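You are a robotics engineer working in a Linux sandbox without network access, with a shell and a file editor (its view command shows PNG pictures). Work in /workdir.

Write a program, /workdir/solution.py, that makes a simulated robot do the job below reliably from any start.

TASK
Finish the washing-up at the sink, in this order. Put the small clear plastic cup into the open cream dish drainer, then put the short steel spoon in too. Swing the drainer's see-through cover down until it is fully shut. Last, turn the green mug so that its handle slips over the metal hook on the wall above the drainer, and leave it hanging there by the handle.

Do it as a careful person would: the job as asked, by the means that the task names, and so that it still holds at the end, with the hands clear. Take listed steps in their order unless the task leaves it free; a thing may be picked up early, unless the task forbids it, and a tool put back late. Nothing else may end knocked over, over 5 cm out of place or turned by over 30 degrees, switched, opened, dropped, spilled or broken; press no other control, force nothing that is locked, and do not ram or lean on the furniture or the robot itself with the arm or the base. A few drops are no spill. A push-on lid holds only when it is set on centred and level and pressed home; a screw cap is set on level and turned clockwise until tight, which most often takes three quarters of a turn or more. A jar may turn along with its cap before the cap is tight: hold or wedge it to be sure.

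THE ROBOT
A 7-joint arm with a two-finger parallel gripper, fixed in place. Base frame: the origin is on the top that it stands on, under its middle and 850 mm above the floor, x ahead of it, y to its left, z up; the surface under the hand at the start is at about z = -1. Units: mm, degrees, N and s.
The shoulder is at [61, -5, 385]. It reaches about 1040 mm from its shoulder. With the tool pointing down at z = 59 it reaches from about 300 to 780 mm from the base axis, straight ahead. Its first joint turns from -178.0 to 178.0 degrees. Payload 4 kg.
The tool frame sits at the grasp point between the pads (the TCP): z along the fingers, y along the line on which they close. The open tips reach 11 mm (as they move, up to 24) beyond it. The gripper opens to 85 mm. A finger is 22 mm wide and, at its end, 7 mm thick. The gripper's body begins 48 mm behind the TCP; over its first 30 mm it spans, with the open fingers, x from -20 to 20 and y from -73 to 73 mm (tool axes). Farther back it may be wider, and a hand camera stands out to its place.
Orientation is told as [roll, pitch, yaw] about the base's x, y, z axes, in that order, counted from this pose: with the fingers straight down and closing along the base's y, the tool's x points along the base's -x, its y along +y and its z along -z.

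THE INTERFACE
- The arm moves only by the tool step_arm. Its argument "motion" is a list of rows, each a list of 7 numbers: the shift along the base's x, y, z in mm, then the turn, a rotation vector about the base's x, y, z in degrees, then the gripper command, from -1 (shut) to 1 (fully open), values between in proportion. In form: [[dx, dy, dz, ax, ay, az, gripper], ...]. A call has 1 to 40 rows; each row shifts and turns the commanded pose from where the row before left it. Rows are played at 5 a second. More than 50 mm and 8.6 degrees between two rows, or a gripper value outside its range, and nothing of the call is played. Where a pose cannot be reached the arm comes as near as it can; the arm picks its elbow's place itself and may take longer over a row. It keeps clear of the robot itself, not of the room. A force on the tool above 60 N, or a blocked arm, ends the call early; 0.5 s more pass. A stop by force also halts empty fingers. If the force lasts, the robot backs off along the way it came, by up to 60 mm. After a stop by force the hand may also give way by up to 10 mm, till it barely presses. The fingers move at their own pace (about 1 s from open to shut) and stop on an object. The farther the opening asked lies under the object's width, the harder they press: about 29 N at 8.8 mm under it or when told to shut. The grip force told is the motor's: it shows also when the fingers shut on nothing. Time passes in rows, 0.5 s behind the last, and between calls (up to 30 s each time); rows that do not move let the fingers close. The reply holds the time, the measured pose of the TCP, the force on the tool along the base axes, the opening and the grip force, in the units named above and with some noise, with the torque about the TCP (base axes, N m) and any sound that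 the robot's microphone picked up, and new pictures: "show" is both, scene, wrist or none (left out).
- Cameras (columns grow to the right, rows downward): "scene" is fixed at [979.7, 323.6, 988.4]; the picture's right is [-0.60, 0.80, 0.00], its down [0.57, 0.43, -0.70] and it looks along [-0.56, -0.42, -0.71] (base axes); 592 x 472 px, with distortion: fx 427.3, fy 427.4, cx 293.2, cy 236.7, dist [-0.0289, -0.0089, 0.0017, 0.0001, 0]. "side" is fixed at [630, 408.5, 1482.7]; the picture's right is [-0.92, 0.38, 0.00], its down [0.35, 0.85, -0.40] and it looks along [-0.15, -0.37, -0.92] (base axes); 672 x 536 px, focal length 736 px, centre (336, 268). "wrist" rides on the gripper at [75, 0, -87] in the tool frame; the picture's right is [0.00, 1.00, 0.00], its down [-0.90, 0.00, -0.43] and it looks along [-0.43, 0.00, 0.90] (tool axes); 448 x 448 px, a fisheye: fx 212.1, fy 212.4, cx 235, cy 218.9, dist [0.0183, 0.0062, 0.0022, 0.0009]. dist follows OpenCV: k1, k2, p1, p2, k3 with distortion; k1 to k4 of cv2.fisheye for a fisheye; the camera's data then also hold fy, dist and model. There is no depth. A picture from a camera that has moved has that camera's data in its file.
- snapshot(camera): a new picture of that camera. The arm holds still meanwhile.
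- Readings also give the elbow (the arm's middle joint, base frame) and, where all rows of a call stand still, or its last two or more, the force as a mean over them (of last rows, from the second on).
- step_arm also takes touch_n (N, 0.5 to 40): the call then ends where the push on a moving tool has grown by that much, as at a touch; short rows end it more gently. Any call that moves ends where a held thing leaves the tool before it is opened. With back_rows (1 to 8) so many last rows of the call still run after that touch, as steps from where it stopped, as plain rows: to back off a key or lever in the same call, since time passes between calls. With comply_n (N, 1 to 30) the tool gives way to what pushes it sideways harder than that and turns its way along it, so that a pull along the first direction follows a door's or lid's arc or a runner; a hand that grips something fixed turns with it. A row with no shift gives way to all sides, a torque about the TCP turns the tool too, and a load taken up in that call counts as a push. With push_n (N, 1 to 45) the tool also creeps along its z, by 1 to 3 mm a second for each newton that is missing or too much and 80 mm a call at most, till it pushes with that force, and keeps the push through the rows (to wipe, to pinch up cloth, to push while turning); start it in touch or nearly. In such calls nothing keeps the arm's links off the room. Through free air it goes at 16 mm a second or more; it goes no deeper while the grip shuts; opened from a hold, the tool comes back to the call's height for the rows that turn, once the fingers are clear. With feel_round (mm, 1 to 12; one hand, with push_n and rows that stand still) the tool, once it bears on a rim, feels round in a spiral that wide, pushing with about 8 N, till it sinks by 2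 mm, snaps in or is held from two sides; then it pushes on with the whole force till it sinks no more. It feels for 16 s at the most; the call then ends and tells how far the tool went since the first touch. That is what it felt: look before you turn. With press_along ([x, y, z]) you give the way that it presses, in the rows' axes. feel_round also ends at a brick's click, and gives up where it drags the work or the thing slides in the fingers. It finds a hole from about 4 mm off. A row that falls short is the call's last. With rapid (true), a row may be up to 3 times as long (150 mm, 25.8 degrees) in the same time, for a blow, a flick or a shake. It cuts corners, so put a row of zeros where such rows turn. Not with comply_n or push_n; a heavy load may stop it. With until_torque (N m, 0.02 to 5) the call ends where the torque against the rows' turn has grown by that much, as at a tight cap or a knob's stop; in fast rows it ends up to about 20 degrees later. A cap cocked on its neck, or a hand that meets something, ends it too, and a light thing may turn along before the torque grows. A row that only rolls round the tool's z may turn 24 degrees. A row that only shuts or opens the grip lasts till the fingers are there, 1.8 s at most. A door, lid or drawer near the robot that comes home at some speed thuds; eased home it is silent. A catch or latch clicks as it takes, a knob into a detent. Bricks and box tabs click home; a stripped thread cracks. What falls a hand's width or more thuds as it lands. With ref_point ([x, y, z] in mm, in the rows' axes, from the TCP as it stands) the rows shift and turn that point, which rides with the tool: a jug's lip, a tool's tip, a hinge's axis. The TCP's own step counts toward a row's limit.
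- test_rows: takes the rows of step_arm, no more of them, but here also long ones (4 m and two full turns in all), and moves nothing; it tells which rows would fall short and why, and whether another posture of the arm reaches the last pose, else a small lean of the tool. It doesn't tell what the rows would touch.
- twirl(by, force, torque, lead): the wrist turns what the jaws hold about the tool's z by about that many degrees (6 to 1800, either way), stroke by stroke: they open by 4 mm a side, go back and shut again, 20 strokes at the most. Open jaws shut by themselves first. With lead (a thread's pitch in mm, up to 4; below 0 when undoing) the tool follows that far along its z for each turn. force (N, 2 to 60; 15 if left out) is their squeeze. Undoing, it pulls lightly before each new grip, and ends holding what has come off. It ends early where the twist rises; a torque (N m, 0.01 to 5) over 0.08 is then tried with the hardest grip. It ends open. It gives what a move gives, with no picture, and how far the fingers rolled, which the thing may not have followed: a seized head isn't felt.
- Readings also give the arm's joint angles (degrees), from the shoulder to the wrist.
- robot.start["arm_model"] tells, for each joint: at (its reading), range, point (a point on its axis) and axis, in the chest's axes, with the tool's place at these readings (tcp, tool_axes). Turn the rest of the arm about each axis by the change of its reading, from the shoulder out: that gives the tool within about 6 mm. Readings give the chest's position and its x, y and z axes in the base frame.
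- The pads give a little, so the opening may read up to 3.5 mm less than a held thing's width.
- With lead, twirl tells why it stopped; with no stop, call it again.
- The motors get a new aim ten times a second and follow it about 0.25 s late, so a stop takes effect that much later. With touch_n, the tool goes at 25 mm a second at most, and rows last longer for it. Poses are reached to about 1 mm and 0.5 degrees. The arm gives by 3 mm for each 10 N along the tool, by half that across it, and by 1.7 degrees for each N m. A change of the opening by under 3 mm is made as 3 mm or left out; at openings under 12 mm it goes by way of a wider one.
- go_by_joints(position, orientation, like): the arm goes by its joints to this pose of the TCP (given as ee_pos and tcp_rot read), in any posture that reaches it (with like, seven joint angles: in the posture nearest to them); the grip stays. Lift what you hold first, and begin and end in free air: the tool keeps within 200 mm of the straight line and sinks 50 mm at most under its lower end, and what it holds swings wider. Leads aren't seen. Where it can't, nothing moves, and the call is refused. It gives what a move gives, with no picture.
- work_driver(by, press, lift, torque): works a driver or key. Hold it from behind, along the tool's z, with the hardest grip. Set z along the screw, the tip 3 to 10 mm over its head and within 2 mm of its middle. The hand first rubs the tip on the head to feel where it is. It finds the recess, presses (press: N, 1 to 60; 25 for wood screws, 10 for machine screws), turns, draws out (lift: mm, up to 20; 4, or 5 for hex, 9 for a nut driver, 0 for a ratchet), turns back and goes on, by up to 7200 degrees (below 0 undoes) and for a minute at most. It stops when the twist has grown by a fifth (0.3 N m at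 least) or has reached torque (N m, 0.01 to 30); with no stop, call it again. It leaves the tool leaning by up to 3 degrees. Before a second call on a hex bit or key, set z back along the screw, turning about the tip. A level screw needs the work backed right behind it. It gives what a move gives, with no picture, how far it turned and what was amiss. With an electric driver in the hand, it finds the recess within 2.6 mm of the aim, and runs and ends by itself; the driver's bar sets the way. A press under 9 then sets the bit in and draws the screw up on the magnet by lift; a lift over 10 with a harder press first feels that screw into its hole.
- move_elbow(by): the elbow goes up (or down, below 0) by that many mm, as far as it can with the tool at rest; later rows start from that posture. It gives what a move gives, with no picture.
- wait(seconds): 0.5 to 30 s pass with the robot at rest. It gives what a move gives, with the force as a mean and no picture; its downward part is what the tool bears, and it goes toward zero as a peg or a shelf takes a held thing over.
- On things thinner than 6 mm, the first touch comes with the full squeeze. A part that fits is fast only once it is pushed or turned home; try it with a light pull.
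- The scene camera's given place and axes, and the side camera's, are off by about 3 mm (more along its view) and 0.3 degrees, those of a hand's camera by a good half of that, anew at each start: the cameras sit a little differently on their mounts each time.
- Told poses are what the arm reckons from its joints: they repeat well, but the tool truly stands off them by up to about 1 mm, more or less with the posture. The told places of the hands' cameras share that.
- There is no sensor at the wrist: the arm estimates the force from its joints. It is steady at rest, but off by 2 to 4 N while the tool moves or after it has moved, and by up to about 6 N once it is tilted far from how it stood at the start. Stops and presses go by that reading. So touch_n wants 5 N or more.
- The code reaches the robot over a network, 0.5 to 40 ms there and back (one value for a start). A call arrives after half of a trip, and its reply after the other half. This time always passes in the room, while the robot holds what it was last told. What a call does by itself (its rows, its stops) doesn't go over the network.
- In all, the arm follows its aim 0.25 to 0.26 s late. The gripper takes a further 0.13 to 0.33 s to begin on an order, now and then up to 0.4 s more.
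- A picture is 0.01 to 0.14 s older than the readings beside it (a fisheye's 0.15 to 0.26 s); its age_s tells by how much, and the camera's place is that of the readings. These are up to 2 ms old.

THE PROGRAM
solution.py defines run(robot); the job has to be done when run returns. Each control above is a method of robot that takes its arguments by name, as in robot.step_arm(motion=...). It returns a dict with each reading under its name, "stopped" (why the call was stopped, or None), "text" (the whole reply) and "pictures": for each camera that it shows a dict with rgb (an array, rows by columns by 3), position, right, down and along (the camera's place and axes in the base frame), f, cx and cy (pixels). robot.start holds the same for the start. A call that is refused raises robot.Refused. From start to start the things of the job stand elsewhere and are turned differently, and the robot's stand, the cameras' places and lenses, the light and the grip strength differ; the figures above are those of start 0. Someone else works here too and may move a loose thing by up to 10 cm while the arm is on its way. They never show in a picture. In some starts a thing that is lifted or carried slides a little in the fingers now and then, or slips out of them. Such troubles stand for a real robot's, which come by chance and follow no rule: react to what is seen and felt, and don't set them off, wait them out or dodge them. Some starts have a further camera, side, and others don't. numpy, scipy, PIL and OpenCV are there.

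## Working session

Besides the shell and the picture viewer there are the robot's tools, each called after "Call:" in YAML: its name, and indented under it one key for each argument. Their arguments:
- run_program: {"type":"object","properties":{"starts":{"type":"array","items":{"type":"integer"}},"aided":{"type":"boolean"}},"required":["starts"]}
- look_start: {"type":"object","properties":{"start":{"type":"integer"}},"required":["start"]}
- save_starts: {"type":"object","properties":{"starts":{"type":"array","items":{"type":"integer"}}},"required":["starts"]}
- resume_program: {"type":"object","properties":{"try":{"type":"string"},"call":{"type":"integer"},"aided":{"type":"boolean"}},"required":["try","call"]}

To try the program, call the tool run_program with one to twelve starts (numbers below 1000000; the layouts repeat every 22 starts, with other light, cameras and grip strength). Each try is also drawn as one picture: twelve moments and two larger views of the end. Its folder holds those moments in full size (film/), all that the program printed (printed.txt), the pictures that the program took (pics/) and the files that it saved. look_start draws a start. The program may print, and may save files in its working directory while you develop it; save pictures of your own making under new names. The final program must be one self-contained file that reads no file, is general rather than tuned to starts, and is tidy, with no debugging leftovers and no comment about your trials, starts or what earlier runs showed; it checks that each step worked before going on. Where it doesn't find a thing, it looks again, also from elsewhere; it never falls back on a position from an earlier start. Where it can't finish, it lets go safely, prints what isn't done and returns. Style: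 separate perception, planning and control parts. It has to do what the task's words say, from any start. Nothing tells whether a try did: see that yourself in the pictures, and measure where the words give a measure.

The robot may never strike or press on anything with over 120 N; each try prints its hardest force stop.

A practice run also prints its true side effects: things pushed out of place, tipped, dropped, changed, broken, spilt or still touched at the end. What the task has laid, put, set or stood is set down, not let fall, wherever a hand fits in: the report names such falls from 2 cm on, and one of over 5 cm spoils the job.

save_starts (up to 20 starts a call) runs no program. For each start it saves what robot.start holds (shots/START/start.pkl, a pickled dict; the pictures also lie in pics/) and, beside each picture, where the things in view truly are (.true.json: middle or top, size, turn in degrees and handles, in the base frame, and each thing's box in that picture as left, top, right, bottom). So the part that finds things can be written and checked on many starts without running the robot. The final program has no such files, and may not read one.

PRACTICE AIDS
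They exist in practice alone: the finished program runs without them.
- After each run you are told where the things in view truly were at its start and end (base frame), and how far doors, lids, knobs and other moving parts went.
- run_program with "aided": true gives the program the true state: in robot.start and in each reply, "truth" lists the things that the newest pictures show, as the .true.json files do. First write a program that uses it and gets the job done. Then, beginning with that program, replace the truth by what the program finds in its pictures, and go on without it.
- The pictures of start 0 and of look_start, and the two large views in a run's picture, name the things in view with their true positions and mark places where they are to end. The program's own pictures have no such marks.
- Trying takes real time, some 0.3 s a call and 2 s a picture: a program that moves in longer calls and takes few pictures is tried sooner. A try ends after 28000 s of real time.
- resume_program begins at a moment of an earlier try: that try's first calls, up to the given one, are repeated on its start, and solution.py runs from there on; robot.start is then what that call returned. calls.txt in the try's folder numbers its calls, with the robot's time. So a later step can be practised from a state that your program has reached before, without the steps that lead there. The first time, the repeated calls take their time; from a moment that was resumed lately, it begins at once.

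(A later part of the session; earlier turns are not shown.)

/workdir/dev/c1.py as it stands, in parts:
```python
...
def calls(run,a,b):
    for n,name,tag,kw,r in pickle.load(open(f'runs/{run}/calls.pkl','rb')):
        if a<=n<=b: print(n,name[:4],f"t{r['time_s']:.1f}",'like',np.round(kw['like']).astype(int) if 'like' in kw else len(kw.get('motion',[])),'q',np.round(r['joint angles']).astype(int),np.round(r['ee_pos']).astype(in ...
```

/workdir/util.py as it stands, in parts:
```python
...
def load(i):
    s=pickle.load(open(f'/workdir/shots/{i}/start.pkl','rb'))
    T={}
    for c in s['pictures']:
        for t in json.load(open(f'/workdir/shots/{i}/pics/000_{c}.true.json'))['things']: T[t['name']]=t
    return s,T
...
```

Call:
run_program:
  starts: [64,65,66,67,68,69,70,71,72,73,74,75]

```text
start 64: the program ran to its end; ended at 264 s after 120 calls; force stops 0; side effects: none; picture: runs/025_start64/film.png
truly, at the start (base frame, mm): clear plastic cup middle [485.0, 502.0, 44.0], turned 159.0 degrees; dish drainer top [337.0, 141.0, 18.0], turned -45.0 degrees; short steel spoon middle [302.0, 434.0, 7.0], turned 45.0 degrees; drainer cover middle [453.0, 152.0, 421.0], turned to 112.0 degrees (shut 0.0, open 112.0); enamel mug middle [598.0, 364.0, 42.0], turned -45.0 degrees; drainer wall hook top [614.0, 93.0, 486.0], turned -135.0 degrees
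truly, at the end (base frame, mm): clear plastic cup middle [358.0, 105.0, 58.0], turned 161.0 degrees; dish drainer top [337.0, 141.0, 18.0], turned -45.0 degrees; short steel spoon middle [311.0, 177.0, 21.0], turned -20.0 degrees; drainer cover middle [365.0, 240.0, 221.0], turned to -0.0 degrees (shut 0.0, open 112.0); enamel mug middle [600.0, 100.0, 443.0], turned -3.0 degrees; drainer wall hook top [614.0, 93.0, 486.0], turned -135.0 degrees
truly, parts that move: drainer cover turns from 0 (shut) to 112 (open) degrees: 112 at the start, -0 to 112 on the way, -0 at the end; kitchen tap lever turns from 0 (shut) to 80 (open) degrees: 0 at the start, 0 to 0 on the way, 0 at the end
Done: cup and spoon are in the drainer, its cover is shut and the mug hangs on the hook.
end t 263.5 drainer [457.6 148.3   0. ] 45.0

start 65: the program ran to its end; ended at 304 s after 131 calls; force stops 0; side effects: none; picture: runs/025_start65/film.png
truly, at the start (base frame, mm): clear plastic cup middle [513.0, 528.0, 44.0], turned 36.0 degrees; dish drainer top [372.0, 177.0, 18.0], turned -45.0 degrees; short steel spoon middle [337.0, 469.0, 7.0], turned 45.0 degrees; drainer cover middle [488.0, 188.0, 421.0], turned to 112.0 degrees (shut 0.0, open 112.0); enamel mug middle [668.0, 405.0, 42.0], turned -59.0 degrees; drainer wall hook top [649.0, 129.0, 486.0], turned -135.0 degrees
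truly, at the end (base frame, mm): clear plastic cup middle [393.0, 136.0, 58.0], turned 22.0 degrees; dish drainer top [372.0, 177.0, 18.0], turned -45.0 degrees; short steel spoon middle [341.0, 204.0, 21.0], turned -21.0 degrees; drainer cover middle [401.0, 276.0, 221.0], turned to -0.0 degrees (shut 0.0, open 112.0); enamel mug middle [640.0, 132.0, 440.0], turned 20.0 degrees; drainer wall hook top [649.0, 129.0, 486.0], turned -135.0 degrees
truly, parts that move: drainer cover turns from 0 (shut) to 112 (open) degrees: 112 at the start, -0 to 112 on the way, -0 at the end; kitchen tap lever turns from 0 (shut) to 80 (open) degrees: 0 at the start, 0 to 0 on the way, 0 at the end
Mishap: the fingers missed the cup
Done: cup and spoon are in the drainer, its cover is shut and the mug hangs on the hook.
end t 303.9 drainer [496.  185.8   0. ] 44.9

start 66: the program ran to its end; ended at 280 s after 129 calls; force stops 0; side effects: clear cup broken; picture: runs/025_start66/film.png
truly, at the start (base frame, mm): clear plastic cup middle [729.0, 51.0, 44.0], turned -93.0 degrees; dish drainer top [388.0, -88.0, 18.0], turned -90.0 degrees; short steel spoon middle [570.0, 143.0, 7.0], turned 0.0 degrees; drainer cover middle [478.0, -163.0, 421.0], turned to 112.0 degrees (shut 0.0, open 112.0); enamel mug middle [743.0, -105.0, 42.0], turned 95.0 degrees; drainer wall hook top [550.0, -318.0, 486.0], turned -180.0 degrees
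truly, at the end (base frame, mm): clear plastic cup middle [390.0, -126.0, 49.0], turned 148.0 degrees; dish drainer top [388.0, -88.0, 18.0], turned -90.0 degrees; short steel spoon middle [386.0, -46.0, 21.0], turned -64.0 degrees; drainer cover middle [478.0, -39.0, 221.0], turned to -0.0 degrees (shut 0.0, open 112.0); enamel mug middle [546.0, -303.0, 443.0], turned -52.0 degrees; drainer wall hook top [550.0, -318.0, 486.0], turned -180.0 degrees
truly, parts that move: drainer cover turns from 0 (shut) to 112 (open) degrees: 112 at the start, -0 to 112 on the way, -0 at the end; kitchen tap lever turns from 0 (shut) to 80 (open) degrees: 0 at the start, 0 to 0 on the way, 0 at the end
Mishap: the cup slipped out of the fingers
Done: cup and spoon are in the drainer, its cover is shut and the mug hangs on the hook.
end t 279.8 drainer [ 479.6 -170.6    0. ] 0.2

start 67: the program ran to its end; ended at 333 s after 155 calls; force stops 0; side effects: none; picture: runs/025_start67/film.png
truly, at the start (base frame, mm): clear plastic cup middle [524.0, 459.0, 44.0], turned 65.0 degrees; dish drainer top [337.0, 141.0, 18.0], turned -45.0 degrees; short steel spoon middle [302.0, 434.0, 7.0], turned 45.0 degrees; drainer cover middle [453.0, 152.0, 421.0], turned to 112.0 degrees (shut 0.0, open 112.0); enamel mug middle [598.0, 364.0, 42.0], turned -45.0 degrees; drainer wall hook top [614.0, 93.0, 486.0], turned -135.0 degrees
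truly, at the end (base frame, mm): clear plastic cup middle [343.0, 95.0, 58.0], turned 44.0 degrees; dish drainer top [336.0, 142.0, 18.0], turned -45.0 degrees; short steel spoon middle [306.0, 173.0, 21.0], turned -20.0 degrees; drainer cover middle [365.0, 241.0, 221.0], turned to -0.0 degrees (shut 0.0, open 112.0); enamel mug middle [600.0, 101.0, 443.0], turned -4.0 degrees; drainer wall hook top [614.0, 93.0, 486.0], turned -135.0 degrees
truly, parts that move: drainer cover turns from 0 (shut) to 112 (open) degrees: 112 at the start, -0 to 112 on the way, -0 at the end; kitchen tap lever turns from 0 (shut) to 80 (open) degrees: 0 at the start, 0 to 0 on the way, 0 at the end
Mishap: the spoon slipped out of the fingers
Mishap: the spoon slipped out of the fingers
Done: cup and spoon are in the drainer, its cover is shut and the mug hangs on the hook.
end t 333.1 drainer [456.9 149.    0. ] 44.9

start 68: the program ran to its end; ended at 313 s after 151 calls; force stops 0; side effects: none; picture: runs/025_start68/film.png
truly, at the start (base frame, mm): clear plastic cup middle [409.0, 448.0, 44.0], turned 48.0 degrees; dish drainer top [372.0, 106.0, 18.0], turned -45.0 degrees; short steel spoon middle [337.0, 398.0, 7.0], turned 45.0 degrees; drainer cover middle [488.0, 117.0, 421.0], turned to 112.0 degrees (shut 0.0, open 112.0); enamel mug middle [633.0, 329.0, 42.0], turned -45.0 degrees; drainer wall hook top [649.0, 58.0, 486.0], turned -135.0 degrees; covered dish drainer middle [471.0, 134.0, 140.0], turned -45.0 degrees
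truly, at the end (base frame, mm): clear plastic cup middle [390.0, 71.0, 58.0], turned 60.0 degrees; dish drainer top [370.0, 109.0, 18.0], turned -45.0 degrees; short steel spoon middle [341.0, 138.0, 21.0], turned -21.0 degrees; drainer cover middle [399.0, 207.0, 221.0], turned to -0.0 degrees (shut 0.0, open 112.0); enamel mug middle [640.0, 61.0, 440.0], turned 20.0 degrees; drainer wall hook top [649.0, 58.0, 486.0], turned -135.0 degrees
truly, parts that move: drainer cover turns from 0 (shut) to 112 (open) degrees: 112 at the start, -0 to 112 on the way, -0 at the end; kitchen tap lever turns from 0 (shut) to 80 (open) degrees: 0 at the start, 0 to 0 on the way, 0 at the end
Mishap: the fingers missed the cup
Mishap: the arm stopped in row 12: the force on the tool changed by as much as was asked
Done: cup and spoon are in the drainer, its cover is shut and the mug hangs on the hook.
end t 312.6 drainer [494.1 114.7   0. ] 44.8

start 69: the program ran to its end; ended at 247 s after 114 calls; force stops 0; side effects: none; picture: runs/025_start69/film.png
truly, at the start (base frame, mm): clear plastic cup middle [684.0, 61.0, 44.0], turned 20.0 degrees; dish drainer top [388.0, -138.0, 18.0], turned -90.0 degrees; short steel spoon middle [570.0, 93.0, 7.0], turned 0.0 degrees; drainer cover middle [478.0, -213.0, 421.0], turned to 112.0 degrees (shut 0.0, open 112.0); enamel mug middle [762.0, -197.0, 42.0], turned -87.0 degrees; drainer wall hook top [550.0, -368.0, 486.0], turned -180.0 degrees
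truly, at the end (base frame, mm): clear plastic cup middle [375.0, -183.0, 58.0], turned 17.0 degrees; dish drainer top [387.0, -142.0, 18.0], turned -90.0 degrees; short steel spoon middle [389.0, -100.0, 21.0], turned -64.0 degrees; drainer cover middle [476.0, -92.0, 221.0], turned to -0.0 degrees (shut 0.0, open 112.0); enamel mug middle [545.0, -353.0, 443.0], turned -47.0 degrees; drainer wall hook top [550.0, -368.0, 486.0], turned -180.0 degrees
truly, parts that move: drainer cover turns from 0 (shut) to 112 (open) degrees: 112 at the start, -0 to 112 on the way, -0 at the end; kitchen tap lever turns from 0 (shut) to 80 (open) degrees: 0 at the start, 0 to 0 on the way, 0 at the end
Done: cup and spoon are in the drainer, its cover is shut and the mug hangs on the hook.
end t 247.1 drainer [ 476.7 -220.7    0. ] 0.4

start 70: the program ran to its end; ended at 255 s after 116 calls; force stops 0; side effects: none; picture: runs/025_start70/film.png
truly, at the start (base frame, mm): clear plastic cup middle [409.0, 534.0, 44.0], turned -162.0 degrees; dish drainer top [337.0, 141.0, 18.0], turned -45.0 degrees; short steel spoon middle [302.0, 434.0, 7.0], turned 45.0 degrees; drainer cover middle [453.0, 152.0, 421.0], turned to 112.0 degrees (shut 0.0, open 112.0); enamel mug middle [563.0, 411.0, 42.0], turned -58.0 degrees; drainer wall hook top [614.0, 93.0, 486.0], turned -135.0 degrees; covered dish drainer middle [436.0, 170.0, 140.0], turned -45.0 degrees
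truly, at the end (base frame, mm): clear plastic cup middle [354.0, 105.0, 58.0], turned -179.0 degrees; dish drainer top [336.0, 143.0, 18.0], turned -45.0 degrees; short steel spoon middle [306.0, 172.0, 21.0], turned -20.0 degrees; drainer cover middle [365.0, 241.0, 221.0], turned to -0.0 degrees (shut 0.0, open 112.0); enamel mug middle [601.0, 101.0, 442.0], turned -4.0 degrees; drainer wall hook top [614.0, 93.0, 486.0], turned -135.0 degrees
truly, parts that move: drainer cover turns from 0 (shut) to 112 (open) degrees: 112 at the start, -0 to 112 on the way, -0 at the end; kitchen tap lever turns from 0 (shut) to 80 (open) degrees: 0 at the start, 0 to 0 on the way, 0 at the end
Done: cup and spoon are in the drainer, its cover is shut and the mug hangs on the hook.
end t 254.6 drainer [456.2 149.1   0. ] 44.7

start 71: the program ran to its end; ended at 249 s after 114 calls; force stops 0; side effects: none; picture: runs/025_start71/film.png
truly, at the start (base frame, mm): clear plastic cup middle [375.0, 559.0, 44.0], turned -81.0 degrees; dish drainer top [301.0, 177.0, 18.0], turned -45.0 degrees; short steel spoon middle [266.0, 469.0, 7.0], turned 45.0 degrees; drainer cover middle [418.0, 188.0, 421.0], turned to 112.0 degrees (shut 0.0, open 112.0); enamel mug middle [562.0, 399.0, 42.0], turned -45.0 degrees; drainer wall hook top [578.0, 129.0, 486.0], turned -135.0 degrees
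truly, at the end (base frame, mm): clear plastic cup middle [320.0, 138.0, 58.0], turned -118.0 degrees; dish drainer top [300.0, 178.0, 18.0], turned -45.0 degrees; short steel spoon middle [267.0, 207.0, 21.0], turned -20.0 degrees; drainer cover middle [329.0, 276.0, 221.0], turned to -0.0 degrees (shut 0.0, open 112.0); enamel mug middle [564.0, 135.0, 443.0], turned -2.0 degrees; drainer wall hook top [578.0, 129.0, 486.0], turned -135.0 degrees
truly, parts that move: drainer cover turns from 0 (shut) to 112 (open) degrees: 112 at the start, -0 to 112 on the way, -0 at the end; kitchen tap lever turns from 0 (shut) to 80 (open) degrees: 0 at the start, 0 to 0 on the way, 0 at the end
Done: cup and spoon are in the drainer, its cover is shut and the mug hangs on the hook.
end t 249.2 drainer [422.1 184.    0. ] 44.8

start 72: the program ran to its end; ended at 235 s after 95 calls; force stops 0; side effects: clear cup broken; picture: runs/025_start72/film.png
truly, at the start (base frame, mm): clear plastic cup middle [426.0, 592.0, 44.0], turned 87.0 degrees; dish drainer top [337.0, 212.0, 18.0], turned -45.0 degrees; short steel spoon middle [302.0, 504.0, 7.0], turned 45.0 degrees; drainer cover middle [453.0, 223.0, 421.0], turned to 112.0 degrees (shut 0.0, open 112.0); enamel mug middle [598.0, 435.0, 42.0], turned -45.0 degrees; drainer wall hook top [614.0, 164.0, 486.0], turned -135.0 degrees
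truly, at the end (base frame, mm): clear plastic cup middle [378.0, 218.0, 46.0], turned 100.0 degrees; dish drainer top [337.0, 212.0, 18.0], turned -45.0 degrees; short steel spoon middle [302.0, 504.0, 7.0], turned 45.0 degrees; drainer cover middle [453.0, 223.0, 421.0], turned to 112.0 degrees (shut 0.0, open 112.0); enamel mug middle [598.0, 435.0, 42.0], turned -45.0 degrees; drainer wall hook top [614.0, 164.0, 486.0], turned -135.0 degrees; covered dish drainer middle [436.0, 240.0, 140.0], turned -45.0 degrees
truly, parts that move: drainer cover turns from 0 (shut) to 112 (open) degrees: 112 at the start, 112 to 112 on the way, 112 at the end; kitchen tap lever turns from 0 (shut) to 80 (open) degrees: 0 at the start, 0 to 0 on the way, 0 at the end
Mishap: the cup slipped out of the fingers
Mishap: no clear way for the arm was found
Mishap: no clear way for the arm was found
Stopped, as no clear way for the arm was found. Not done: putting the spoon into the drainer, making sure that
end t 235.0 drainer [458.2 218.4   0. ] 45.2

start 73: the program ran to its end; ended at 573 s after 263 calls; force stops 0; side effects: none; picture: runs/025_start73/film.png
truly, at the start (base frame, mm): clear plastic cup middle [453.0, 490.0, 44.0], turned 60.0 degrees; dish drainer top [407.0, 141.0, 18.0], turned -45.0 degrees; short steel spoon middle [373.0, 434.0, 7.0], turned 45.0 degrees; drainer cover middle [524.0, 152.0, 421.0], turned to 112.0 degrees (shut 0.0, open 112.0); enamel mug middle [647.0, 406.0, 42.0], turned -119.0 degrees; drainer wall hook top [684.0, 93.0, 486.0], turned -135.0 degrees
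truly, at the end (base frame, mm): clear plastic cup middle [436.0, 117.0, 49.0], turned -2.0 degrees; dish drainer top [407.0, 142.0, 18.0], turned -45.0 degrees; short steel spoon middle [363.0, 183.0, 21.0], turned -80.0 degrees; drainer cover middle [436.0, 241.0, 221.0], turned to -0.0 degrees (shut 0.0, open 112.0); enamel mug middle [662.0, 166.0, 311.0], turned -51.0 degrees; drainer wall hook top [684.0, 93.0, 486.0], turned -135.0 degrees; covered dish drainer middle [506.0, 170.0, 140.0], turned -45.0 degrees
truly, parts that move: drainer cover turns from 0 (shut) to 112 (open) degrees: 112 at the start, -0 to 112 on the way, -0 at the end; kitchen tap lever turns from 0 (shut) to 80 (open) degrees: 0 at the start, 0 to 0 on the way, 0 at the end
Mishap: the cup slipped out of the fingers
Mishap: no clear way for the arm was found
Mishap: the arm refused a move
Mishap: the mug is not seen to hang on the hook
Mishap: the mug was not found
Stopped, as the mug was not found. Not done: hanging up the mug.
end t 572.5 drainer [526.7 148.    0. ] 44.5

start 74: the program ran to its end; ended at 228 s after 110 calls; force stops 0; side effects: none; picture: runs/025_start74/film.png
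truly, at the start (base frame, mm): clear plastic cup middle [370.0, 489.0, 44.0], turned 99.0 degrees; dish drainer top [337.0, 141.0, 18.0], turned -45.0 degrees; short steel spoon middle [302.0, 434.0, 7.0], turned 45.0 degrees; drainer cover middle [453.0, 152.0, 421.0], turned to 112.0 degrees (shut 0.0, open 112.0); enamel mug middle [608.0, 378.0, 42.0], turned -21.0 degrees; drainer wall hook top [614.0, 93.0, 486.0], turned -135.0 degrees; covered dish drainer middle [436.0, 170.0, 140.0], turned -45.0 degrees
truly, at the end (base frame, mm): clear plastic cup middle [354.0, 102.0, 58.0], turned 81.0 degrees; dish drainer top [337.0, 141.0, 18.0], turned -45.0 degrees; short steel spoon middle [306.0, 169.0, 21.0], turned -20.0 degrees; drainer cover middle [365.0, 240.0, 221.0], turned to -0.0 degrees (shut 0.0, open 112.0); enamel mug middle [605.0, 97.0, 440.0], turned 20.0 degrees; drainer wall hook top [614.0, 93.0, 486.0], turned -135.0 degrees
truly, parts that move: drainer cover turns from 0 (shut) to 112 (open) degrees: 112 at the start, -0 to 112 on the way, -0 at the end; kitchen tap lever turns from 0 (shut) to 80 (open) degrees: 0 at the start, 0 to 0 on the way, 0 at the end
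Done: cup and spoon are in the drainer, its cover is shut and the mug hangs on the hook.
end t 227.8 drainer [458.5 149.2   0. ] 45.0

start 75: the program ran to its end; ended at 330 s after 146 calls; force stops 0; side effects: none; picture: runs/025_start75/film.png
truly, at the start (base frame, mm): clear plastic cup middle [373.0, 516.0, 44.0], turned 123.0 degrees; dish drainer top [337.0, 141.0, 18.0], turned -45.0 degrees; short steel spoon middle [302.0, 434.0, 7.0], turned 45.0 degrees; drainer cover middle [453.0, 152.0, 421.0], turned to 112.0 degrees (shut 0.0, open 112.0); enamel mug middle [580.0, 397.0, 42.0], turned -35.0 degrees; drainer wall hook top [614.0, 93.0, 486.0], turned -135.0 degrees; covered dish drainer middle [436.0, 170.0, 140.0], turned -45.0 degrees
truly, at the end (base frame, mm): clear plastic cup middle [449.0, 81.0, 49.0], turned -4.0 degrees; dish drainer top [337.0, 141.0, 18.0], turned -45.0 degrees; short steel spoon middle [308.0, 168.0, 21.0], turned -21.0 degrees; drainer cover middle [366.0, 240.0, 221.0], turned to -0.0 degrees (shut 0.0, open 112.0); enamel mug middle [605.0, 97.0, 440.0], turned 20.0 degrees; drainer wall hook top [614.0, 93.0, 486.0], turned -135.0 degrees
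truly, parts that move: drainer cover turns from 0 (shut) to 112 (open) degrees: 112 at the start, -0 to 112 on the way, -0 at the end; kitchen tap lever turns from 0 (shut) to 80 (open) degrees: 0 at the start, 0 to 0 on the way, 0 at the end
Mishap: the cup slipped out of the fingers
Mishap: no clear way for the arm was found
Mishap: no clear way for the arm was found
The cup went into the drainer, but may not have been set down properly: no clear way for the arm was found
Mishap: no clear way for the arm was found
Mishap: no clear way for the arm was found
The cup went into the drainer, but may not have been set down properly: no clear way for the arm was found
Done: cup and spoon are in the drainer, its cover is shut and the mug hangs on the hook.
end t 329.7 drainer [457.1 148.2   0. ] 44.8
```

```bash
cd /workdir; for s in 66 72; do echo "=== $s"; sed -n 1,48p runs/025_start$s/debug.txt | cut -c1-210; done
```

```text
=== 66
     find_open_cover 112.00 0.95 (0.0s)
     find_open_cover 111.50 0.94 (0.0s)
     find_hook [ 545.7 -345.5    5.8] -0.0 0.46 (0.2s)
     find_hook [ 550.3 -341.3    2.9] -0.2 0.56 (0.2s)
     find_thing mug upright 0.54 [265.7  43.3   3. ] yaw 96 (0.5s)
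     find_thing mug upright 0.69 [272.3  46.    3. ] yaw 100 (0.2s)
     find_thing cup upright 0.31 [255.  214.9   3. ] yaw -1 (0.3s)
     find_thing cup upright 0.53 [259.5 218.4   3. ] yaw -1 (0.3s)
# 4 t18 pic 0 put_in:cup.take.locate.look_round.look_from w85.2
     find_thing mug None (0.4s)
     find_thing cup upright 0.35 [261.4 212.5   3. ] yaw -0 (2.6s)
     choose_with_sequel n7 score 532 pen 13 q [ 40  78  80  57 117 -76 -17] grip [16.1 32.  75.7] [ 0.2 -0.2 -1. ] goal [-108.   36.] -30 (6.0s)
# 10 t39 pic 1 put_in:cup.take w36.4
     track_thing upright 0.52 [257.8 219.9   3. ] yaw -0 (0.0s)
# 12 t43 step put_in:cup.take D [273.8 251.5  78.2] F [0.7, -0.1, 0.3] w 36.4 free
     choose n3 score 279 pen 0 q [ 50  57  95 125 126 -59  10]  (0.1s)
# 16 t53 step put_in:cup D [-78.4  55.7 195.8] F [0.0, 0.6, 0.1] w 0.0 ['heard: thud', 'stopped in row 8: the held thing left the tool; the commanded pose is now the me']
Mishap: the cup slipped out of the fingers
# 21 t61 pic 2 put_in:cup.take.locate.look_round.look_from w20.1
     find_thing mug None (0.0s)
     find_thing cup lying 0.61 [-100.7  -19.8   18. ] yaw -133 (0.9s)
     choose_with_sequel n4 score 531 pen 35 q [ 35  71  64 103 146 -57  86] grip [ 0.  0. 30.] [0.9 0.  0.4] goal [-88.  40.] -133 (1.3s)
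# 25 t69 pic 3 put_in:cup.take w76.3
     track_thing lying 0.81 [-100.6  -23.    18. ] yaw -134 (0.0s)
# 27 t72 step put_in:cup.take D [-90.8 -12.1  46.9] F [2.1, 1.3, 1.8] w 76.3 free
# 28 t74 step put_in:cup.take D [-90.  -12.   48.7] F [2.6, 3.0, 6.0] w 52.9 ['heard: crack']
     choose n3 score 297 pen 0 q [ 35  72  55 105 147 -50  78]  (0.0s)
# 32 t79 step put_in:cup D [-78.2  50.5  59.3] F [1.7, 1.0, 1.9] w 49.6 free
# 33 t80 step put_in:cup.set_down D [-78.2  51.2  49.2] F [3.0, 0.5, 3.7] w 49.6 touched
# 37 t84 pic 4 put_in:cup w76.0
     track_thing lying 0.51 [-84.3  35.6  18. ] yaw -133 (0.1s)
# 41 t89 pic 5 put_in:spoon.take.locate.look_round.look_from w76.0
     find_thing mug None (0.0s)
     find_thing spoon upright 0.36 [100.2 305.7   3. ] yaw 89 (1.4s)
     choose_with_sequel n7 score 516 pen 30 q [ 53  63  53  81 143 -61  92] grip [ 8.2  0.  23.2] [-0.3  0.  -1. ] goal [-88. 122.] 25 (1.4s)
# 45 t96 pic 6 put_in:spoon.take w27.5
     track_thing upright 0.43 [100.4 306.2   3. ] yaw 89 (0.0s)
# 47 t100 step put_in:spoon.take D [100.2 313.6  36. ] F [0.0, 0.6, 1.2] w 27.5 free
# 48 t102 step put_in:spoon.take D [100.2 314.3  28.5] F [0.7, 1.5, 1.0] w 27.2 touched
     choose n3 score 267 pen 0 q [ 41  51  69 115 139 -61  74]  (0.1s)
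# 52 t115 step put_in:spoon D [-81.2 125.3  53.2] F [1.6, -0.8, 2.0] w 15.1 free
# 53 t116 step put_in:spoon.set_down D [-80.9 125.2  46.8] F [2.3, 1.3, 1.0] w 14.8 touched
# 57 t121 pic 7 put_in:spoon w26.9
     track_thing upright 0.52 [-88.8 122.4  18. ] yaw 25 (0.0s)
# 60 t127 pic 8 put_back.review.look_from w26.9
     drainer [ 474.2 -169.7    0. ] 0.2 moved [ 2.1 -1.2  0. ] -0.4
     track_thing lying 0.50 [-91.1  40.1  18. ] yaw -133 (0.0s)
     track_thing upright 0.57 [-88.9 120.3  18. ] yaw 26 (0.0s)
=== 72
     find_open_cover 114.50 0.83 (0.0s)
     find_open_cover 111.50 0.96 (0.0s)
     find_hook [630.8 167.2  10.2] 45.8 0.46 (0.1s)
     find_hook [630.9 149.8   0.9] 45.0 0.51 (0.2s)
     find_thing mug upright 0.43 [247.3  63.9   3. ] yaw -90 (0.6s)
     find_thing mug upright 0.31 [251.6  74.5   3. ] yaw -88 (0.2s)
     find_thing cup upright 0.24 [243.1 287.    3. ] yaw 0 (0.2s)
     find_thing cup upright 0.54 [242.8 290.4   3. ] yaw -1 (0.3s)
# 4 t13 pic 0 put_in:cup.take.locate.look_round.look_from w85.1
     find_thing mug upright 0.58 [252.1  64.6   3. ] yaw -89 (0.6s)
     find_thing cup upright 0.32 [245.5 284.2   3. ] yaw 0 (2.3s)
     choose_with_sequel n7 score 493 pen 14 q [ 57  67 -34  50  51  69 118] grip [ 7.2 35.  75.7] [ 0.2 -0.2 -1. ] goal [-108.   36.] -45 (3.0s)
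# 9 t30 pic 1 put_in:cup.take w36.1
     track_thing upright 0.42 [242.8 284.    3. ] yaw 0 (0.1s)
# 11 t34 step put_in:cup.take D [250.3 319.   78.9] F [0.1, -0.2, 1.6] w 36.1 free
# 14 t42 step put_in:cup D [-59.9  70.3 229.7] F [-1.2, 0.3, 0.4] w 0.0 ['stopped in row 18: the held thing left the tool; the commanded pose is now the m']
Mishap: the cup slipped out of the fingers
# 20 t58 pic 2 put_in:cup.take.locate.look_round.look_from w19.9
     find_thing mug None (0.0s)
     find_thing cup lying 0.41 [-64.2 149.   18. ] yaw 152 (1.4s)
     choose_with_sequel n4 score 407 pen 42 q [ 75  55  65 128 -81  64  58] grip [-3.6  1.  30.6] [ 1.  -0.3 -0.2] goal [-88.  40.] -73 (1.5s)
# 28 t81 pic 3 put_in:cup.take w75.9
     track_thing lying 0.60 [-66.3 148.2  18. ] yaw 153 (0.0s)
# 30 t84 step put_in:cup.take D [-53.3 140.7  50.2] F [-0.6, 0.1, 0.1] w 75.9 free
# 31 t86 step put_in:cup.take D [-53.8 141.1  51.4] F [-1.3, -0.9, 3.5] w 52.4 ['heard: crack']
     choose n3 score 255 pen 0 q [ 68  52  47 113 -38  48 150]  (0.1s)
# 34 t95 step put_in:cup D [-91.5  53.5  61.5] F [0.4, 0.2, 0.8] w 50.7 free
# 35 t97 step put_in:cup.set_down D [-91.7  53.7  51.7] F [1.6, 1.0, 0.4] w 50.7 touched
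# 39 t101 pic 4 put_in:cup w76.4
     track_thing lying 0.61 [-55.6  54.3  18. ] yaw -70 (0.0s)
# 43 t108 pic 5 put_in:spoon.take.locate.look_round.look_from w76.4
     find_thing mug None (0.2s)
     find_thing spoon upright 0.40 [ 94.1 312.2   3. ] yaw 89 (1.0s)
Mishap: no clear way for the arm was found
# 47 t119 pic 6 put_in:spoon.review.look_from w76.4
     track_thing lying 0.65 [-53.9  51.5  18. ] yaw -68 (0.0s)
# 51 t124 pic 7 put_in:spoon.take.locate.look_round.look_from w76.4
     find_thing mug None (0.0s)
     find_thing spoon None (1.5s)
# 54 t130 pic 8 put_in:spoon.take.locate.look_round.look_from w76.4
     drainer [459.4 217.4   0. ] 45.2 moved [ 0.4 -0.9  0. ] -0.4
     find_thing mug None (0.2s)
     find_thing spoon None (2.1s)
# 57 t135 pic 9 put_in:spoon.take.locate.look_round.look_from w76.4
     find_thing mug None (0.0s)
     find_thing spoon None (1.5s)
# 60 t141 pic 10 put_in:spoon.take.locate.look_round.look_from w76.4
     find_thing mug None (0.2s)
```

View /workdir/runs/025_start72/film.png

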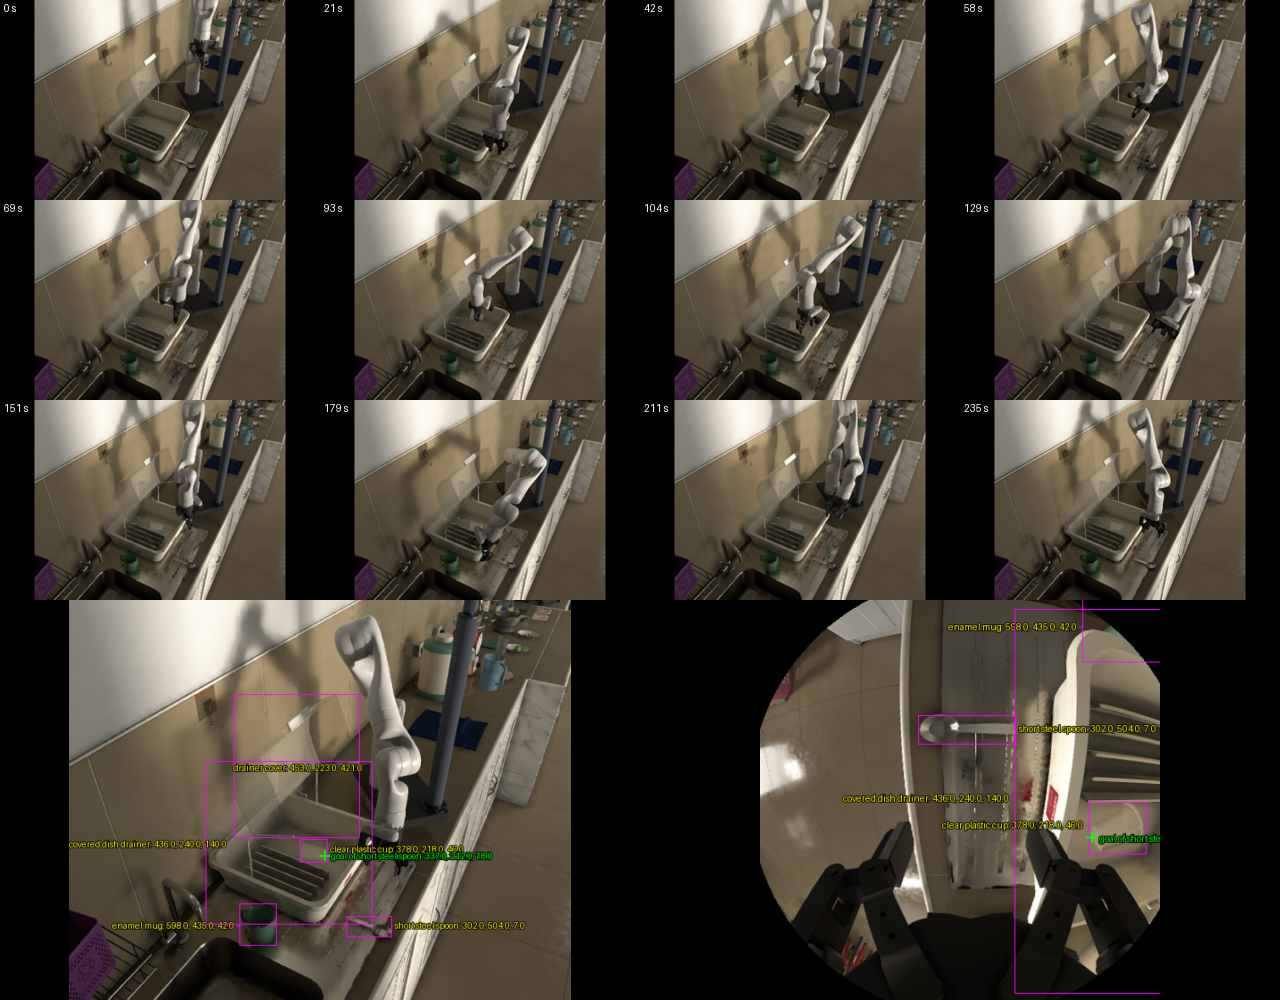

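```bash
cd /workdir && grep -l crack runs/*/debug.txt runs/*/printed.txt; python3 - <<'E'
import pickle,glob,json
for d in ['025_start66','025_start72','025_start73','023_start52','020_start47']:
    try: c=pickle.load(open(f'runs/{d}/calls.pkl','rb'))
    except Exception as e: print(d,e); continue
    print(d,[(n,r['gripper_width'],r['grasp_force']) for n,name,tag,kw,r in c if 'cup' in tag and r['grasp_force']>2])
t=json.load(open(sorted(glob.glob('shots/0/pics/*scene*.true.json')+glob.glob('shots/0/*scene*.true.json'))[0]))
print(json.dumps(t)[:1800])
E
```

```text
runs/025_start66/debug.txt
runs/025_start72/debug.txt
025_start66 [(13, 7.1, 44.1), (14, 7.1, 43.9), (15, 6.8, 44.1), (16, 0.0, 30.7), (28, 52.9, 34.1), (29, 51.2, 34.6), (30, 49.6, 36.2), (31, 49.6, 36.9), (32, 49.6, 36.2), (33, 49.6, 36.6)]
025_start72 [(12, 7.3, 35.6), (13, 7.3, 35.6), (14, 0.0, 27.2), (31, 52.4, 31.9), (32, 50.7, 29.6), (33, 50.7, 29.9), (34, 50.7, 29.6), (35, 50.7, 29.7)]
025_start73 [(15, 8.0, 25.2), (16, 7.7, 24.8), (17, 0.0, 18.4), (29, 57.7, 23.9), (30, 57.7, 24.2), (31, 57.7, 24.3), (32, 57.7, 24.3), (33, 57.7, 24.1)]
023_start52 [(13, 7.0, 24.9), (14, 7.0, 24.4), (15, 0.0, 18.3), (27, 7.8, 24.3), (28, 7.8, 25.3), (29, 7.8, 24.9), (30, 7.8, 25.1), (31, 7.8, 24.8)]
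020_start47 [(17, 7.8, 42.8), (18, 7.1, 42.5), (19, 0.0, 34.7)]
{"time_s": 0.0, "things": [{"name": "clear plastic cup", "centre": [729.0, 51.0, 44.0], "size": [76.0, 74.0, 81.0], "yaw": -93.0, "tilt": 0, "foot_top_z": [3.0, 84.0], "box": [243, 400, 280, 444]}, {"name": "dish drainer", "top": [388.0, -88.0, 18.0], "size": [180.0, 130.0], "yaw": -90.0}, {"name": "short steel spoon", "centre": [570.0, 143.0, 7.0], "size": [40.0, 127.0, 11.0], "yaw": 0.0, "tilt": 4, "foot_top_z": [-3.0, 17.0], "box": [314, 383, 364, 419]}, {"name": "drainer cover", "centre": [478.0, -163.0, 421.0], "handles": [[478.0, -118.0, 545.0]], "moves": "turns", "axis": [1.0, 0.0, 0.0], "pivot": [478.0, -168.0, 279.0], "now": 112.0, "shut_open": [0.0, 112.0], "box": [172, 116, 350, 307]}, {"name": "enamel mug", "centre": [743.0, -105.0, 42.0], "size": [111.0, 80.0, 78.0], "yaw": 95.0, "tilt": 0, "foot_top_z": [3.0, 81.0], "box": [181, 360, 226, 407]}, {"name": "drainer wall hook", "top": [550.0, -318.0, 486.0], "size": [8.0, 28.0], "yaw": -180.0}]}
```

```bash
cd /workdir && grep -v "find_hook\|find_open\|  drainer\|mug None" runs/025_start73/debug.txt | cut -c1-200 | sed -n 5,125p
```

```text
# 5 t12 pic 0 put_in:cup.take.locate.look_round.look_from w85.0
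     find_thing mug upright 0.57 [284.3 103.5   3. ] yaw -56 (0.6s)
     find_thing cup upright 0.48 [190.3 296.3   3. ] yaw -0 (2.6s)
     choose_with_sequel n7 score 532 pen 10 q [ 82  82  86  45 115 -90 -53] grip [29.9 19.6 75.7] [ 0.  -0.3 -1. ] goal [-108.   36.] 0 (2.5s)
# 12 t34 pic 1 put_in:cup.take w36.4
     track_thing upright 0.35 [190.  297.8   3. ] yaw -0 (0.0s)
# 14 t37 step put_in:cup.take D [219.8 317.6  78.4] F [-0.6, 1.1, 0.7] w 36.4 free
# 17 t45 step put_in:cup D [-78.   54.8 228.3] F [0.0, 1.5, 0.9] w 0.0 ['heard: thud', 'stopped in row 16: the held thing left the tool; the commanded pose is now the m']
Mishap: the cup slipped out of the fingers
# 22 t53 pic 2 put_in:cup.take.locate.look_round.look_from w19.9
     find_thing cup lying 0.38 [-93.6  15.2  18. ] yaw -149 (1.5s)
     choose_with_sequel n4 score 540 pen 35 q [ 77  63  64 114 134 -42  83] grip [-3.6 -1.  29.3] [0.9 0.3 0.2] goal [-88.  40.] -149 (1.1s)
# 26 t61 pic 3 put_in:cup.take w76.6
     track_thing lying 0.70 [-92.2  14.7  18. ] yaw -149 (0.1s)
# 28 t64 step put_in:cup.take D [-79.6  23.9  50.3] F [-1.4, 1.2, 0.7] w 76.6 free
     choose n3 score 297 pen 0 q [ 73  66  55 115 130 -33  83]  (0.0s)
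# 32 t69 step put_in:cup D [-74.9  48.6  62.5] F [0.4, 1.0, 0.7] w 57.7 free
# 33 t71 step put_in:cup.set_down D [-74.6  48.6  51. ] F [-1.8, 0.9, 2.2] w 57.7 touched
# 37 t74 pic 4 put_in:cup w76.3
     track_thing lying 0.74 [-88.   39.9  18. ] yaw -150 (0.1s)
# 42 t81 pic 5 put_in:spoon.take.locate.look_round.look_from w76.3
     find_thing mug upright 0.53 [284.5 104.3   3. ] yaw -94 (0.4s)
     find_thing spoon upright 0.48 [ 94.3 311.2   3. ] yaw 90 (1.1s)
     choose_with_sequel n7 score 490 pen 14 q [ 91  76  82  89 105 -83 -49] grip [ 2.  0. 24.] [ 0.  0. -1.] goal [-88. 140.] -35 (1.1s)
# 47 t94 pic 6 put_in:spoon.take w26.9
     track_thing upright 0.57 [ 93.  312.2   3. ] yaw 90 (0.0s)
# 49 t98 step put_in:spoon.take D [ 92.9 313.9  36.4] F [-0.1, 0.7, 0.6] w 26.9 free
# 50 t100 step put_in:spoon.take D [ 93.4 314.2  27.3] F [-1.1, 1.2, 1.7] w 26.9 touched
     choose n3 score 241 pen 0 q [  81   72   98  123  110  -87 -127]  (0.1s)
# 54 t114 step put_in:spoon D [-86.3 138.8  54.3] F [-1.3, 1.3, 1.2] w 14.7 free
# 55 t116 step put_in:spoon.set_down D [-86.7 139.1  42. ] F [-0.2, -0.5, 2.4] w 14.7 touched
# 59 t120 pic 7 put_in:spoon w26.9
     track_thing upright 0.54 [-88.7 141.3  18. ] yaw -35 (0.0s)
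# 64 t138 pic 8 put_back.review.look_from w26.9
     track_thing lying 0.71 [-89.4  38.6  18. ] yaw -150 (0.1s)
     track_thing upright 0.56 [-89.8 138.1  18. ] yaw -35 (0.0s)
# 70 t150 pic 9 shut_cover.look_from w34.6
     choose n22 score 272 pen 9 q [  4   9  12  72 -38  94  42] grip [-10.5 240.2 133. ] [ 0.5 -0.9  0. ]  (1.1s)
# 75 t161 pic 10 shut_cover.swing_cover w34.6
# 76 t164 step shut_cover.swing_cover D [-11.2  51.  555.9] F [-1.7, 0.5, 1.2] w 34.6 free
# 80 t178 step shut_cover.swing_cover D [-11.4 250.1 131. ] F [-1.5, -1.4, 1.7] w 16.1 free
# 88 t190 pic 11 shut_cover.look_from w34.6
     find_low_cover -0.00 0.40 (0.0s)
# 92 t197 pic 12 hang_mug.look_at_hook.look_from w34.6
     mug_hangs False (0.0s)
# 96 t206 pic 13 hang_mug.measure_hook.look_at_hook.look_from w34.6
     refine_hook [702.   73.7  -0.2] 44.6 0.57 (0.2s)
     refine_hook [703.2  72.6   0.5] 44.6 0.56 (0.4s)
# 101 t220 pic 14 hang_mug.take.locate.look_round.look_from w34.6
     find_thing mug upright 0.93 [280.2 101.1   3. ] yaw -165 (1.7s)
     choose_with_sequel n5 score 473 pen 12 q [ 54  68  27  45  -8  59 123] grip [-35.  -12.2  71.5] [-0.1  0.3 -0.9]  (5.0s)
# 106 t241 pic 15 hang_mug.take w34.6
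     track_thing upright 0.80 [278.1 101.9   3. ] yaw -163 (0.1s)
# 108 t245 step hang_mug.take D [308.6 123.8  74.6] F [0.0, 1.3, 0.4] w 34.6 free
Mishap: no clear way for the arm was found
# 111 t257 step free_hand.set_down D [308.4 123.3  76.9] F [-0.7, 0.4, 1.0] w 3.8 touched
# 118 t270 pic 16 hang_mug.look_at_hook.look_from w33.9
     mug_hangs False (0.0s)
# 121 t278 pic 17 hang_mug.measure_hook.look_at_hook.look_from w33.9
     refine_hook [702.4  73.4  -0.1] 44.6 0.55 (0.2s)
     refine_hook [703.1  72.8   0.5] 44.6 0.56 (0.4s)
# 126 t291 pic 18 hang_mug.take.locate.look_round.look_from w33.9
     find_thing mug upright 0.88 [280.9 100.    3. ] yaw -167 (1.5s)
     choose_with_sequel n5 score 482 pen 12 q [ 47  68   6  41  14  62 111] grip [-35.  -12.2  71.5] [-0.1  0.3 -0.9]  (5.7s)
# 131 t312 pic 19 hang_mug.take w33.9
     track_thing upright 0.80 [279.5 101.5   3. ] yaw -166 (0.1s)
# 133 t316 step hang_mug.take D [310.2 121.7  74. ] F [0.0, 0.5, 0.3] w 33.9 free
     choose n8 score 169 pen 12 q [ 138    4  124  117 -101   12  -65] grip [-35.  -12.2  71.5] [-0.1  0.3 -0.9] (25, 42) (0.1s)
# 139 go_by_joints REFUSED it found no way there; nothing moved [94.5, 6.6, 79.8, 91.4, -62.6, 32.0, 13.9] [584.6, 337.1, 684.8] [118.   6. 105. 104. -84.  23. -24.] [590. 289. 646.]
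# 140 go_by_joints REFUSED it found no way there; nothing moved [94.5, 6.6, 79.8, 91.4, -62.6, 32.0, 13.9] [584.6, 337.1, 684.8] [117.   6. 104. 104. -83.  23. -23.] [590. 292. 648.]
# 141 go_by_joints REFUSED it found no way there; nothing moved [94.5, 6.6, 79.8, 91.4, -62.6, 32.0, 13.9] [584.6, 337.1, 684.8] [116.   6. 103. 103. -82.  24. -21.] [590. 294. 650.]
# 142 go_by_joints REFUSED it found no way there; nothing moved [94.5, 6.6, 79.8, 91.4, -62.6, 32.0, 13.9] [584.6, 337.1, 684.8] [114.   6. 101. 102. -80.  24. -19.] [590. 299. 654.]
# 144 go_by_joints REFUSED it found no way there; nothing moved [105.9, 4.8, 90.1, 97.6, -69.6, 25.4, -7.6] [587.8, 317.5, 668.5] [118.   6. 105. 104. -84.  23. -24.] [590. 289. 646.]
# 145 go_by_joints REFUSED it found no way there; nothing moved [105.9, 4.8, 90.1, 97.6, -69.6, 25.4, -7.6] [587.8, 317.5, 668.5] [117.   6. 104. 104. -83.  23. -24.] [590. 291. 647.]
# 146 go_by_joints REFUSED it found no way there; nothing moved [105.9, 4.8, 90.1, 97.6, -69.6, 25.4, -7.6] [587.8, 317.5, 668.5] [117.   6. 104. 104. -82.  23. -23.] [590. 292. 648.]
# 148 go_by_joints REFUSED it found no way there; nothing moved [114.8, 6.4, 101.9, 103.4, -82.9, 24.0, -20.8] [590.2, 294.7, 649.0] [ 138.    4.  124.  117. -101.   12.  -65.] [583. 220. 554.]
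# 149 go_by_joints REFUSED it found no way there; nothing moved [114.8, 6.4, 101.9, 103.4, -82.9, 24.0, -20.8] [590.2, 294.7, 649.0] [ 137.    4.  124.  116. -101.   13.  -63.] [584. 223. 559.]
# 150 go_by_joints REFUSED it found no way there; nothing moved [114.8, 6.4, 101.9, 103.4, -82.9, 24.0, -20.8] [590.2, 294.7, 649.0] [ 136.    4.  123.  116. -100.   13.  -61.] [585. 226. 564.]
# 151 go_by_joints REFUSED it found no way there; nothing moved [114.8, 6.4, 101.9, 103.4, -82.9, 24.0, -20.8] [590.2, 294.7, 649.0] [135.   4. 121. 115. -99.  14. -58.] [586. 232. 573.]
# 152 go_by_joints REFUSED it found no way there; nothing moved [114.8, 6.4, 101.9, 103.4, -82.9, 24.0, -20.8] [590.2, 294.7, 649.0] [126.   5. 113. 110. -92.  18. -43.] [591. 259. 610.]
# 153 go_by_joints REFUSED it found no way there; nothing moved [114.8, 6.4, 101.9, 103.4, -82.9, 24.0, -20.8] [590.2, 294.7, 649.0] [126.   5. 113. 110. -92.  18. -42.] [591. 261. 612.]
# 154 go_by_joints REFUSED it found no way there; nothing moved [114.8, 6.4, 101.9, 103.4, -82.9, 24.0, -20.8] [590.2, 294.7, 649.0] [125.   5. 112. 110. -91.  19. -41.] [591. 262. 614.]
# 155 go_by_joints REFUSED it found no way there; nothing moved [114.8, 6.4, 101.9, 103.4, -82.9, 24.0, -20.8] [590.2, 294.7, 649.0] [125.   5. 111. 109. -91.  19. -40.] [591. 265. 617.]
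Mishap: the arm refused a move
# 156 go_by_joints REFUSED it found no way there; nothing moved [114.8, 6.4, 101.9, 103.4, -82.9, 24.0, -20.8] [590.2, 294.7, 649.0] [ 97.  12.  93.  88. -67.  41.  -6.] [601. 304. 707.]
# 157 go_by_joints REFUSED it found no way there; nothing moved [114.8, 6.4, 101.9, 103.4, -82.9, 24.0, -20.8] [590.2, 294.7, 649.0] [ 97.  11.  93.  88. -68.  40.  -7.] [601. 304. 706.]
# 158 go_by_joints REFUSED it found no way there; nothing moved [114.8, 6.4, 101.9, 103.4, -82.9, 24.0, -20.8] [590.2, 294.7, 649.0] [ 98.  11.  94.  89. -68.  39.  -7.] [600. 305. 705.]
# 164 t353 step free_hand.set_down D [310.7 120.6  76. ] F [0.1, 0.5, 1.1] w 4.9 touched
# 171 t365 pic 20 hang_mug.look_at_hook.look_from w33.9
     mug_hangs False (0.0s)
# 175 t377 pic 21 hang_mug.measure_hook.look_at_hook.look_from w33.9
     refine_hook [702.7  74.1  -0.3] 44.6 0.54 (0.1s)
     refine_hook [704.   72.9   0.5] 44.6 0.54 (0.3s)
# 181 t388 pic 22 hang_mug.take.locate.look_round.look_from w33.9
     find_thing mug upright 0.85 [282.4  98.8   3. ] yaw -168 (1.3s)
     choose_with_sequel n5 score 476 pen 12 q [ 49  69  12  40   8  63 113] grip [-35.  -12.2  71.5] [-0.1  0.3 -0.9]  (3.5s)
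# 186 t407 pic 23 hang_mug.take w33.9
     track_thing upright 0.80 [280.6 100.6   3. ] yaw -166 (0.1s)
# 188 t411 step hang_mug.take D [311.5 120.7  73.9] F [-0.1, -0.4, 0.7] w 33.9 free
     choose n8 score 208 pen 12 q [  94   36  115  117 -101   56  -84] grip [-35.  -12.2  71.5] [-0.1  0.3 -0.9] (25, 42) (0.1s)
# 196 t430 pic 24 hang_mug w2.8
     find_mug_grip [-32.4 -11.9  76. ] -68.6 (0.3s)
     choose n8 score 254 pen 12 q [ 87  44 121 111 -95  70 -89] grip [-32.4 -11.9  76. ] [-0.1  0.2 -1. ] (25, 42) (0.1s)
# 200 t437 step hang_mug.thread D [ 87.2 -48.6 547.6] F [-0.8, 0.4, 0.0] w 2.8 free
# 201 t439 step hang_mug.thread D [ 87.3 -49.1 518.2] F [0.1, -0.4, 1.1] w 2.8 touched
# 202 t441 step hang_mug.thread D [ 86.3 -42.1 517.2] F [-2.5, -3.5, 0.0] w 2.8 touched
# 204 t444 step hang_mug D [ 75.  -46.9 490.9] F [2.6, 0.1, -0.2] w 3.1 touched
# 205 t445 step hang_mug D [ 74.1 -48.5 491.3] F [0.1, -0.5, 0.6] w 28.0 ['heard: thud']
# 211 t459 pic 25 hang_mug.look_at_hook.look_from w28.0
     mug_hangs False (0.0s)
# 214 t465 pic 26 hang_mug.look_at_hook.look_from w28.0
     mug_hangs False (0.0s)
Mishap: the mug is not seen to hang on the hook
# 218 t472 pic 27 hang_mug.look_at_hook.look_from w28.0
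     mug_hangs False (0.0s)
# 222 t482 pic 28 hang_mug.measure_hook.look_at_hook.look_from w28.0
     refine_hook [702.9  72.8   0.2] 44.6 0.56 (0.2s)
     refine_hook [703.5  72.4   0.7] 44.6 0.56 (0.4s)
# 226 t497 pic 29 hang_mug.take.locate.look_round.look_from w28.0
# 230 t501 pic 30 hang_mug.take.locate.look_round.look_from w28.0
# 234 t508 pic 31 hang_mug.take.locate.look_round.look_from w28.0
```

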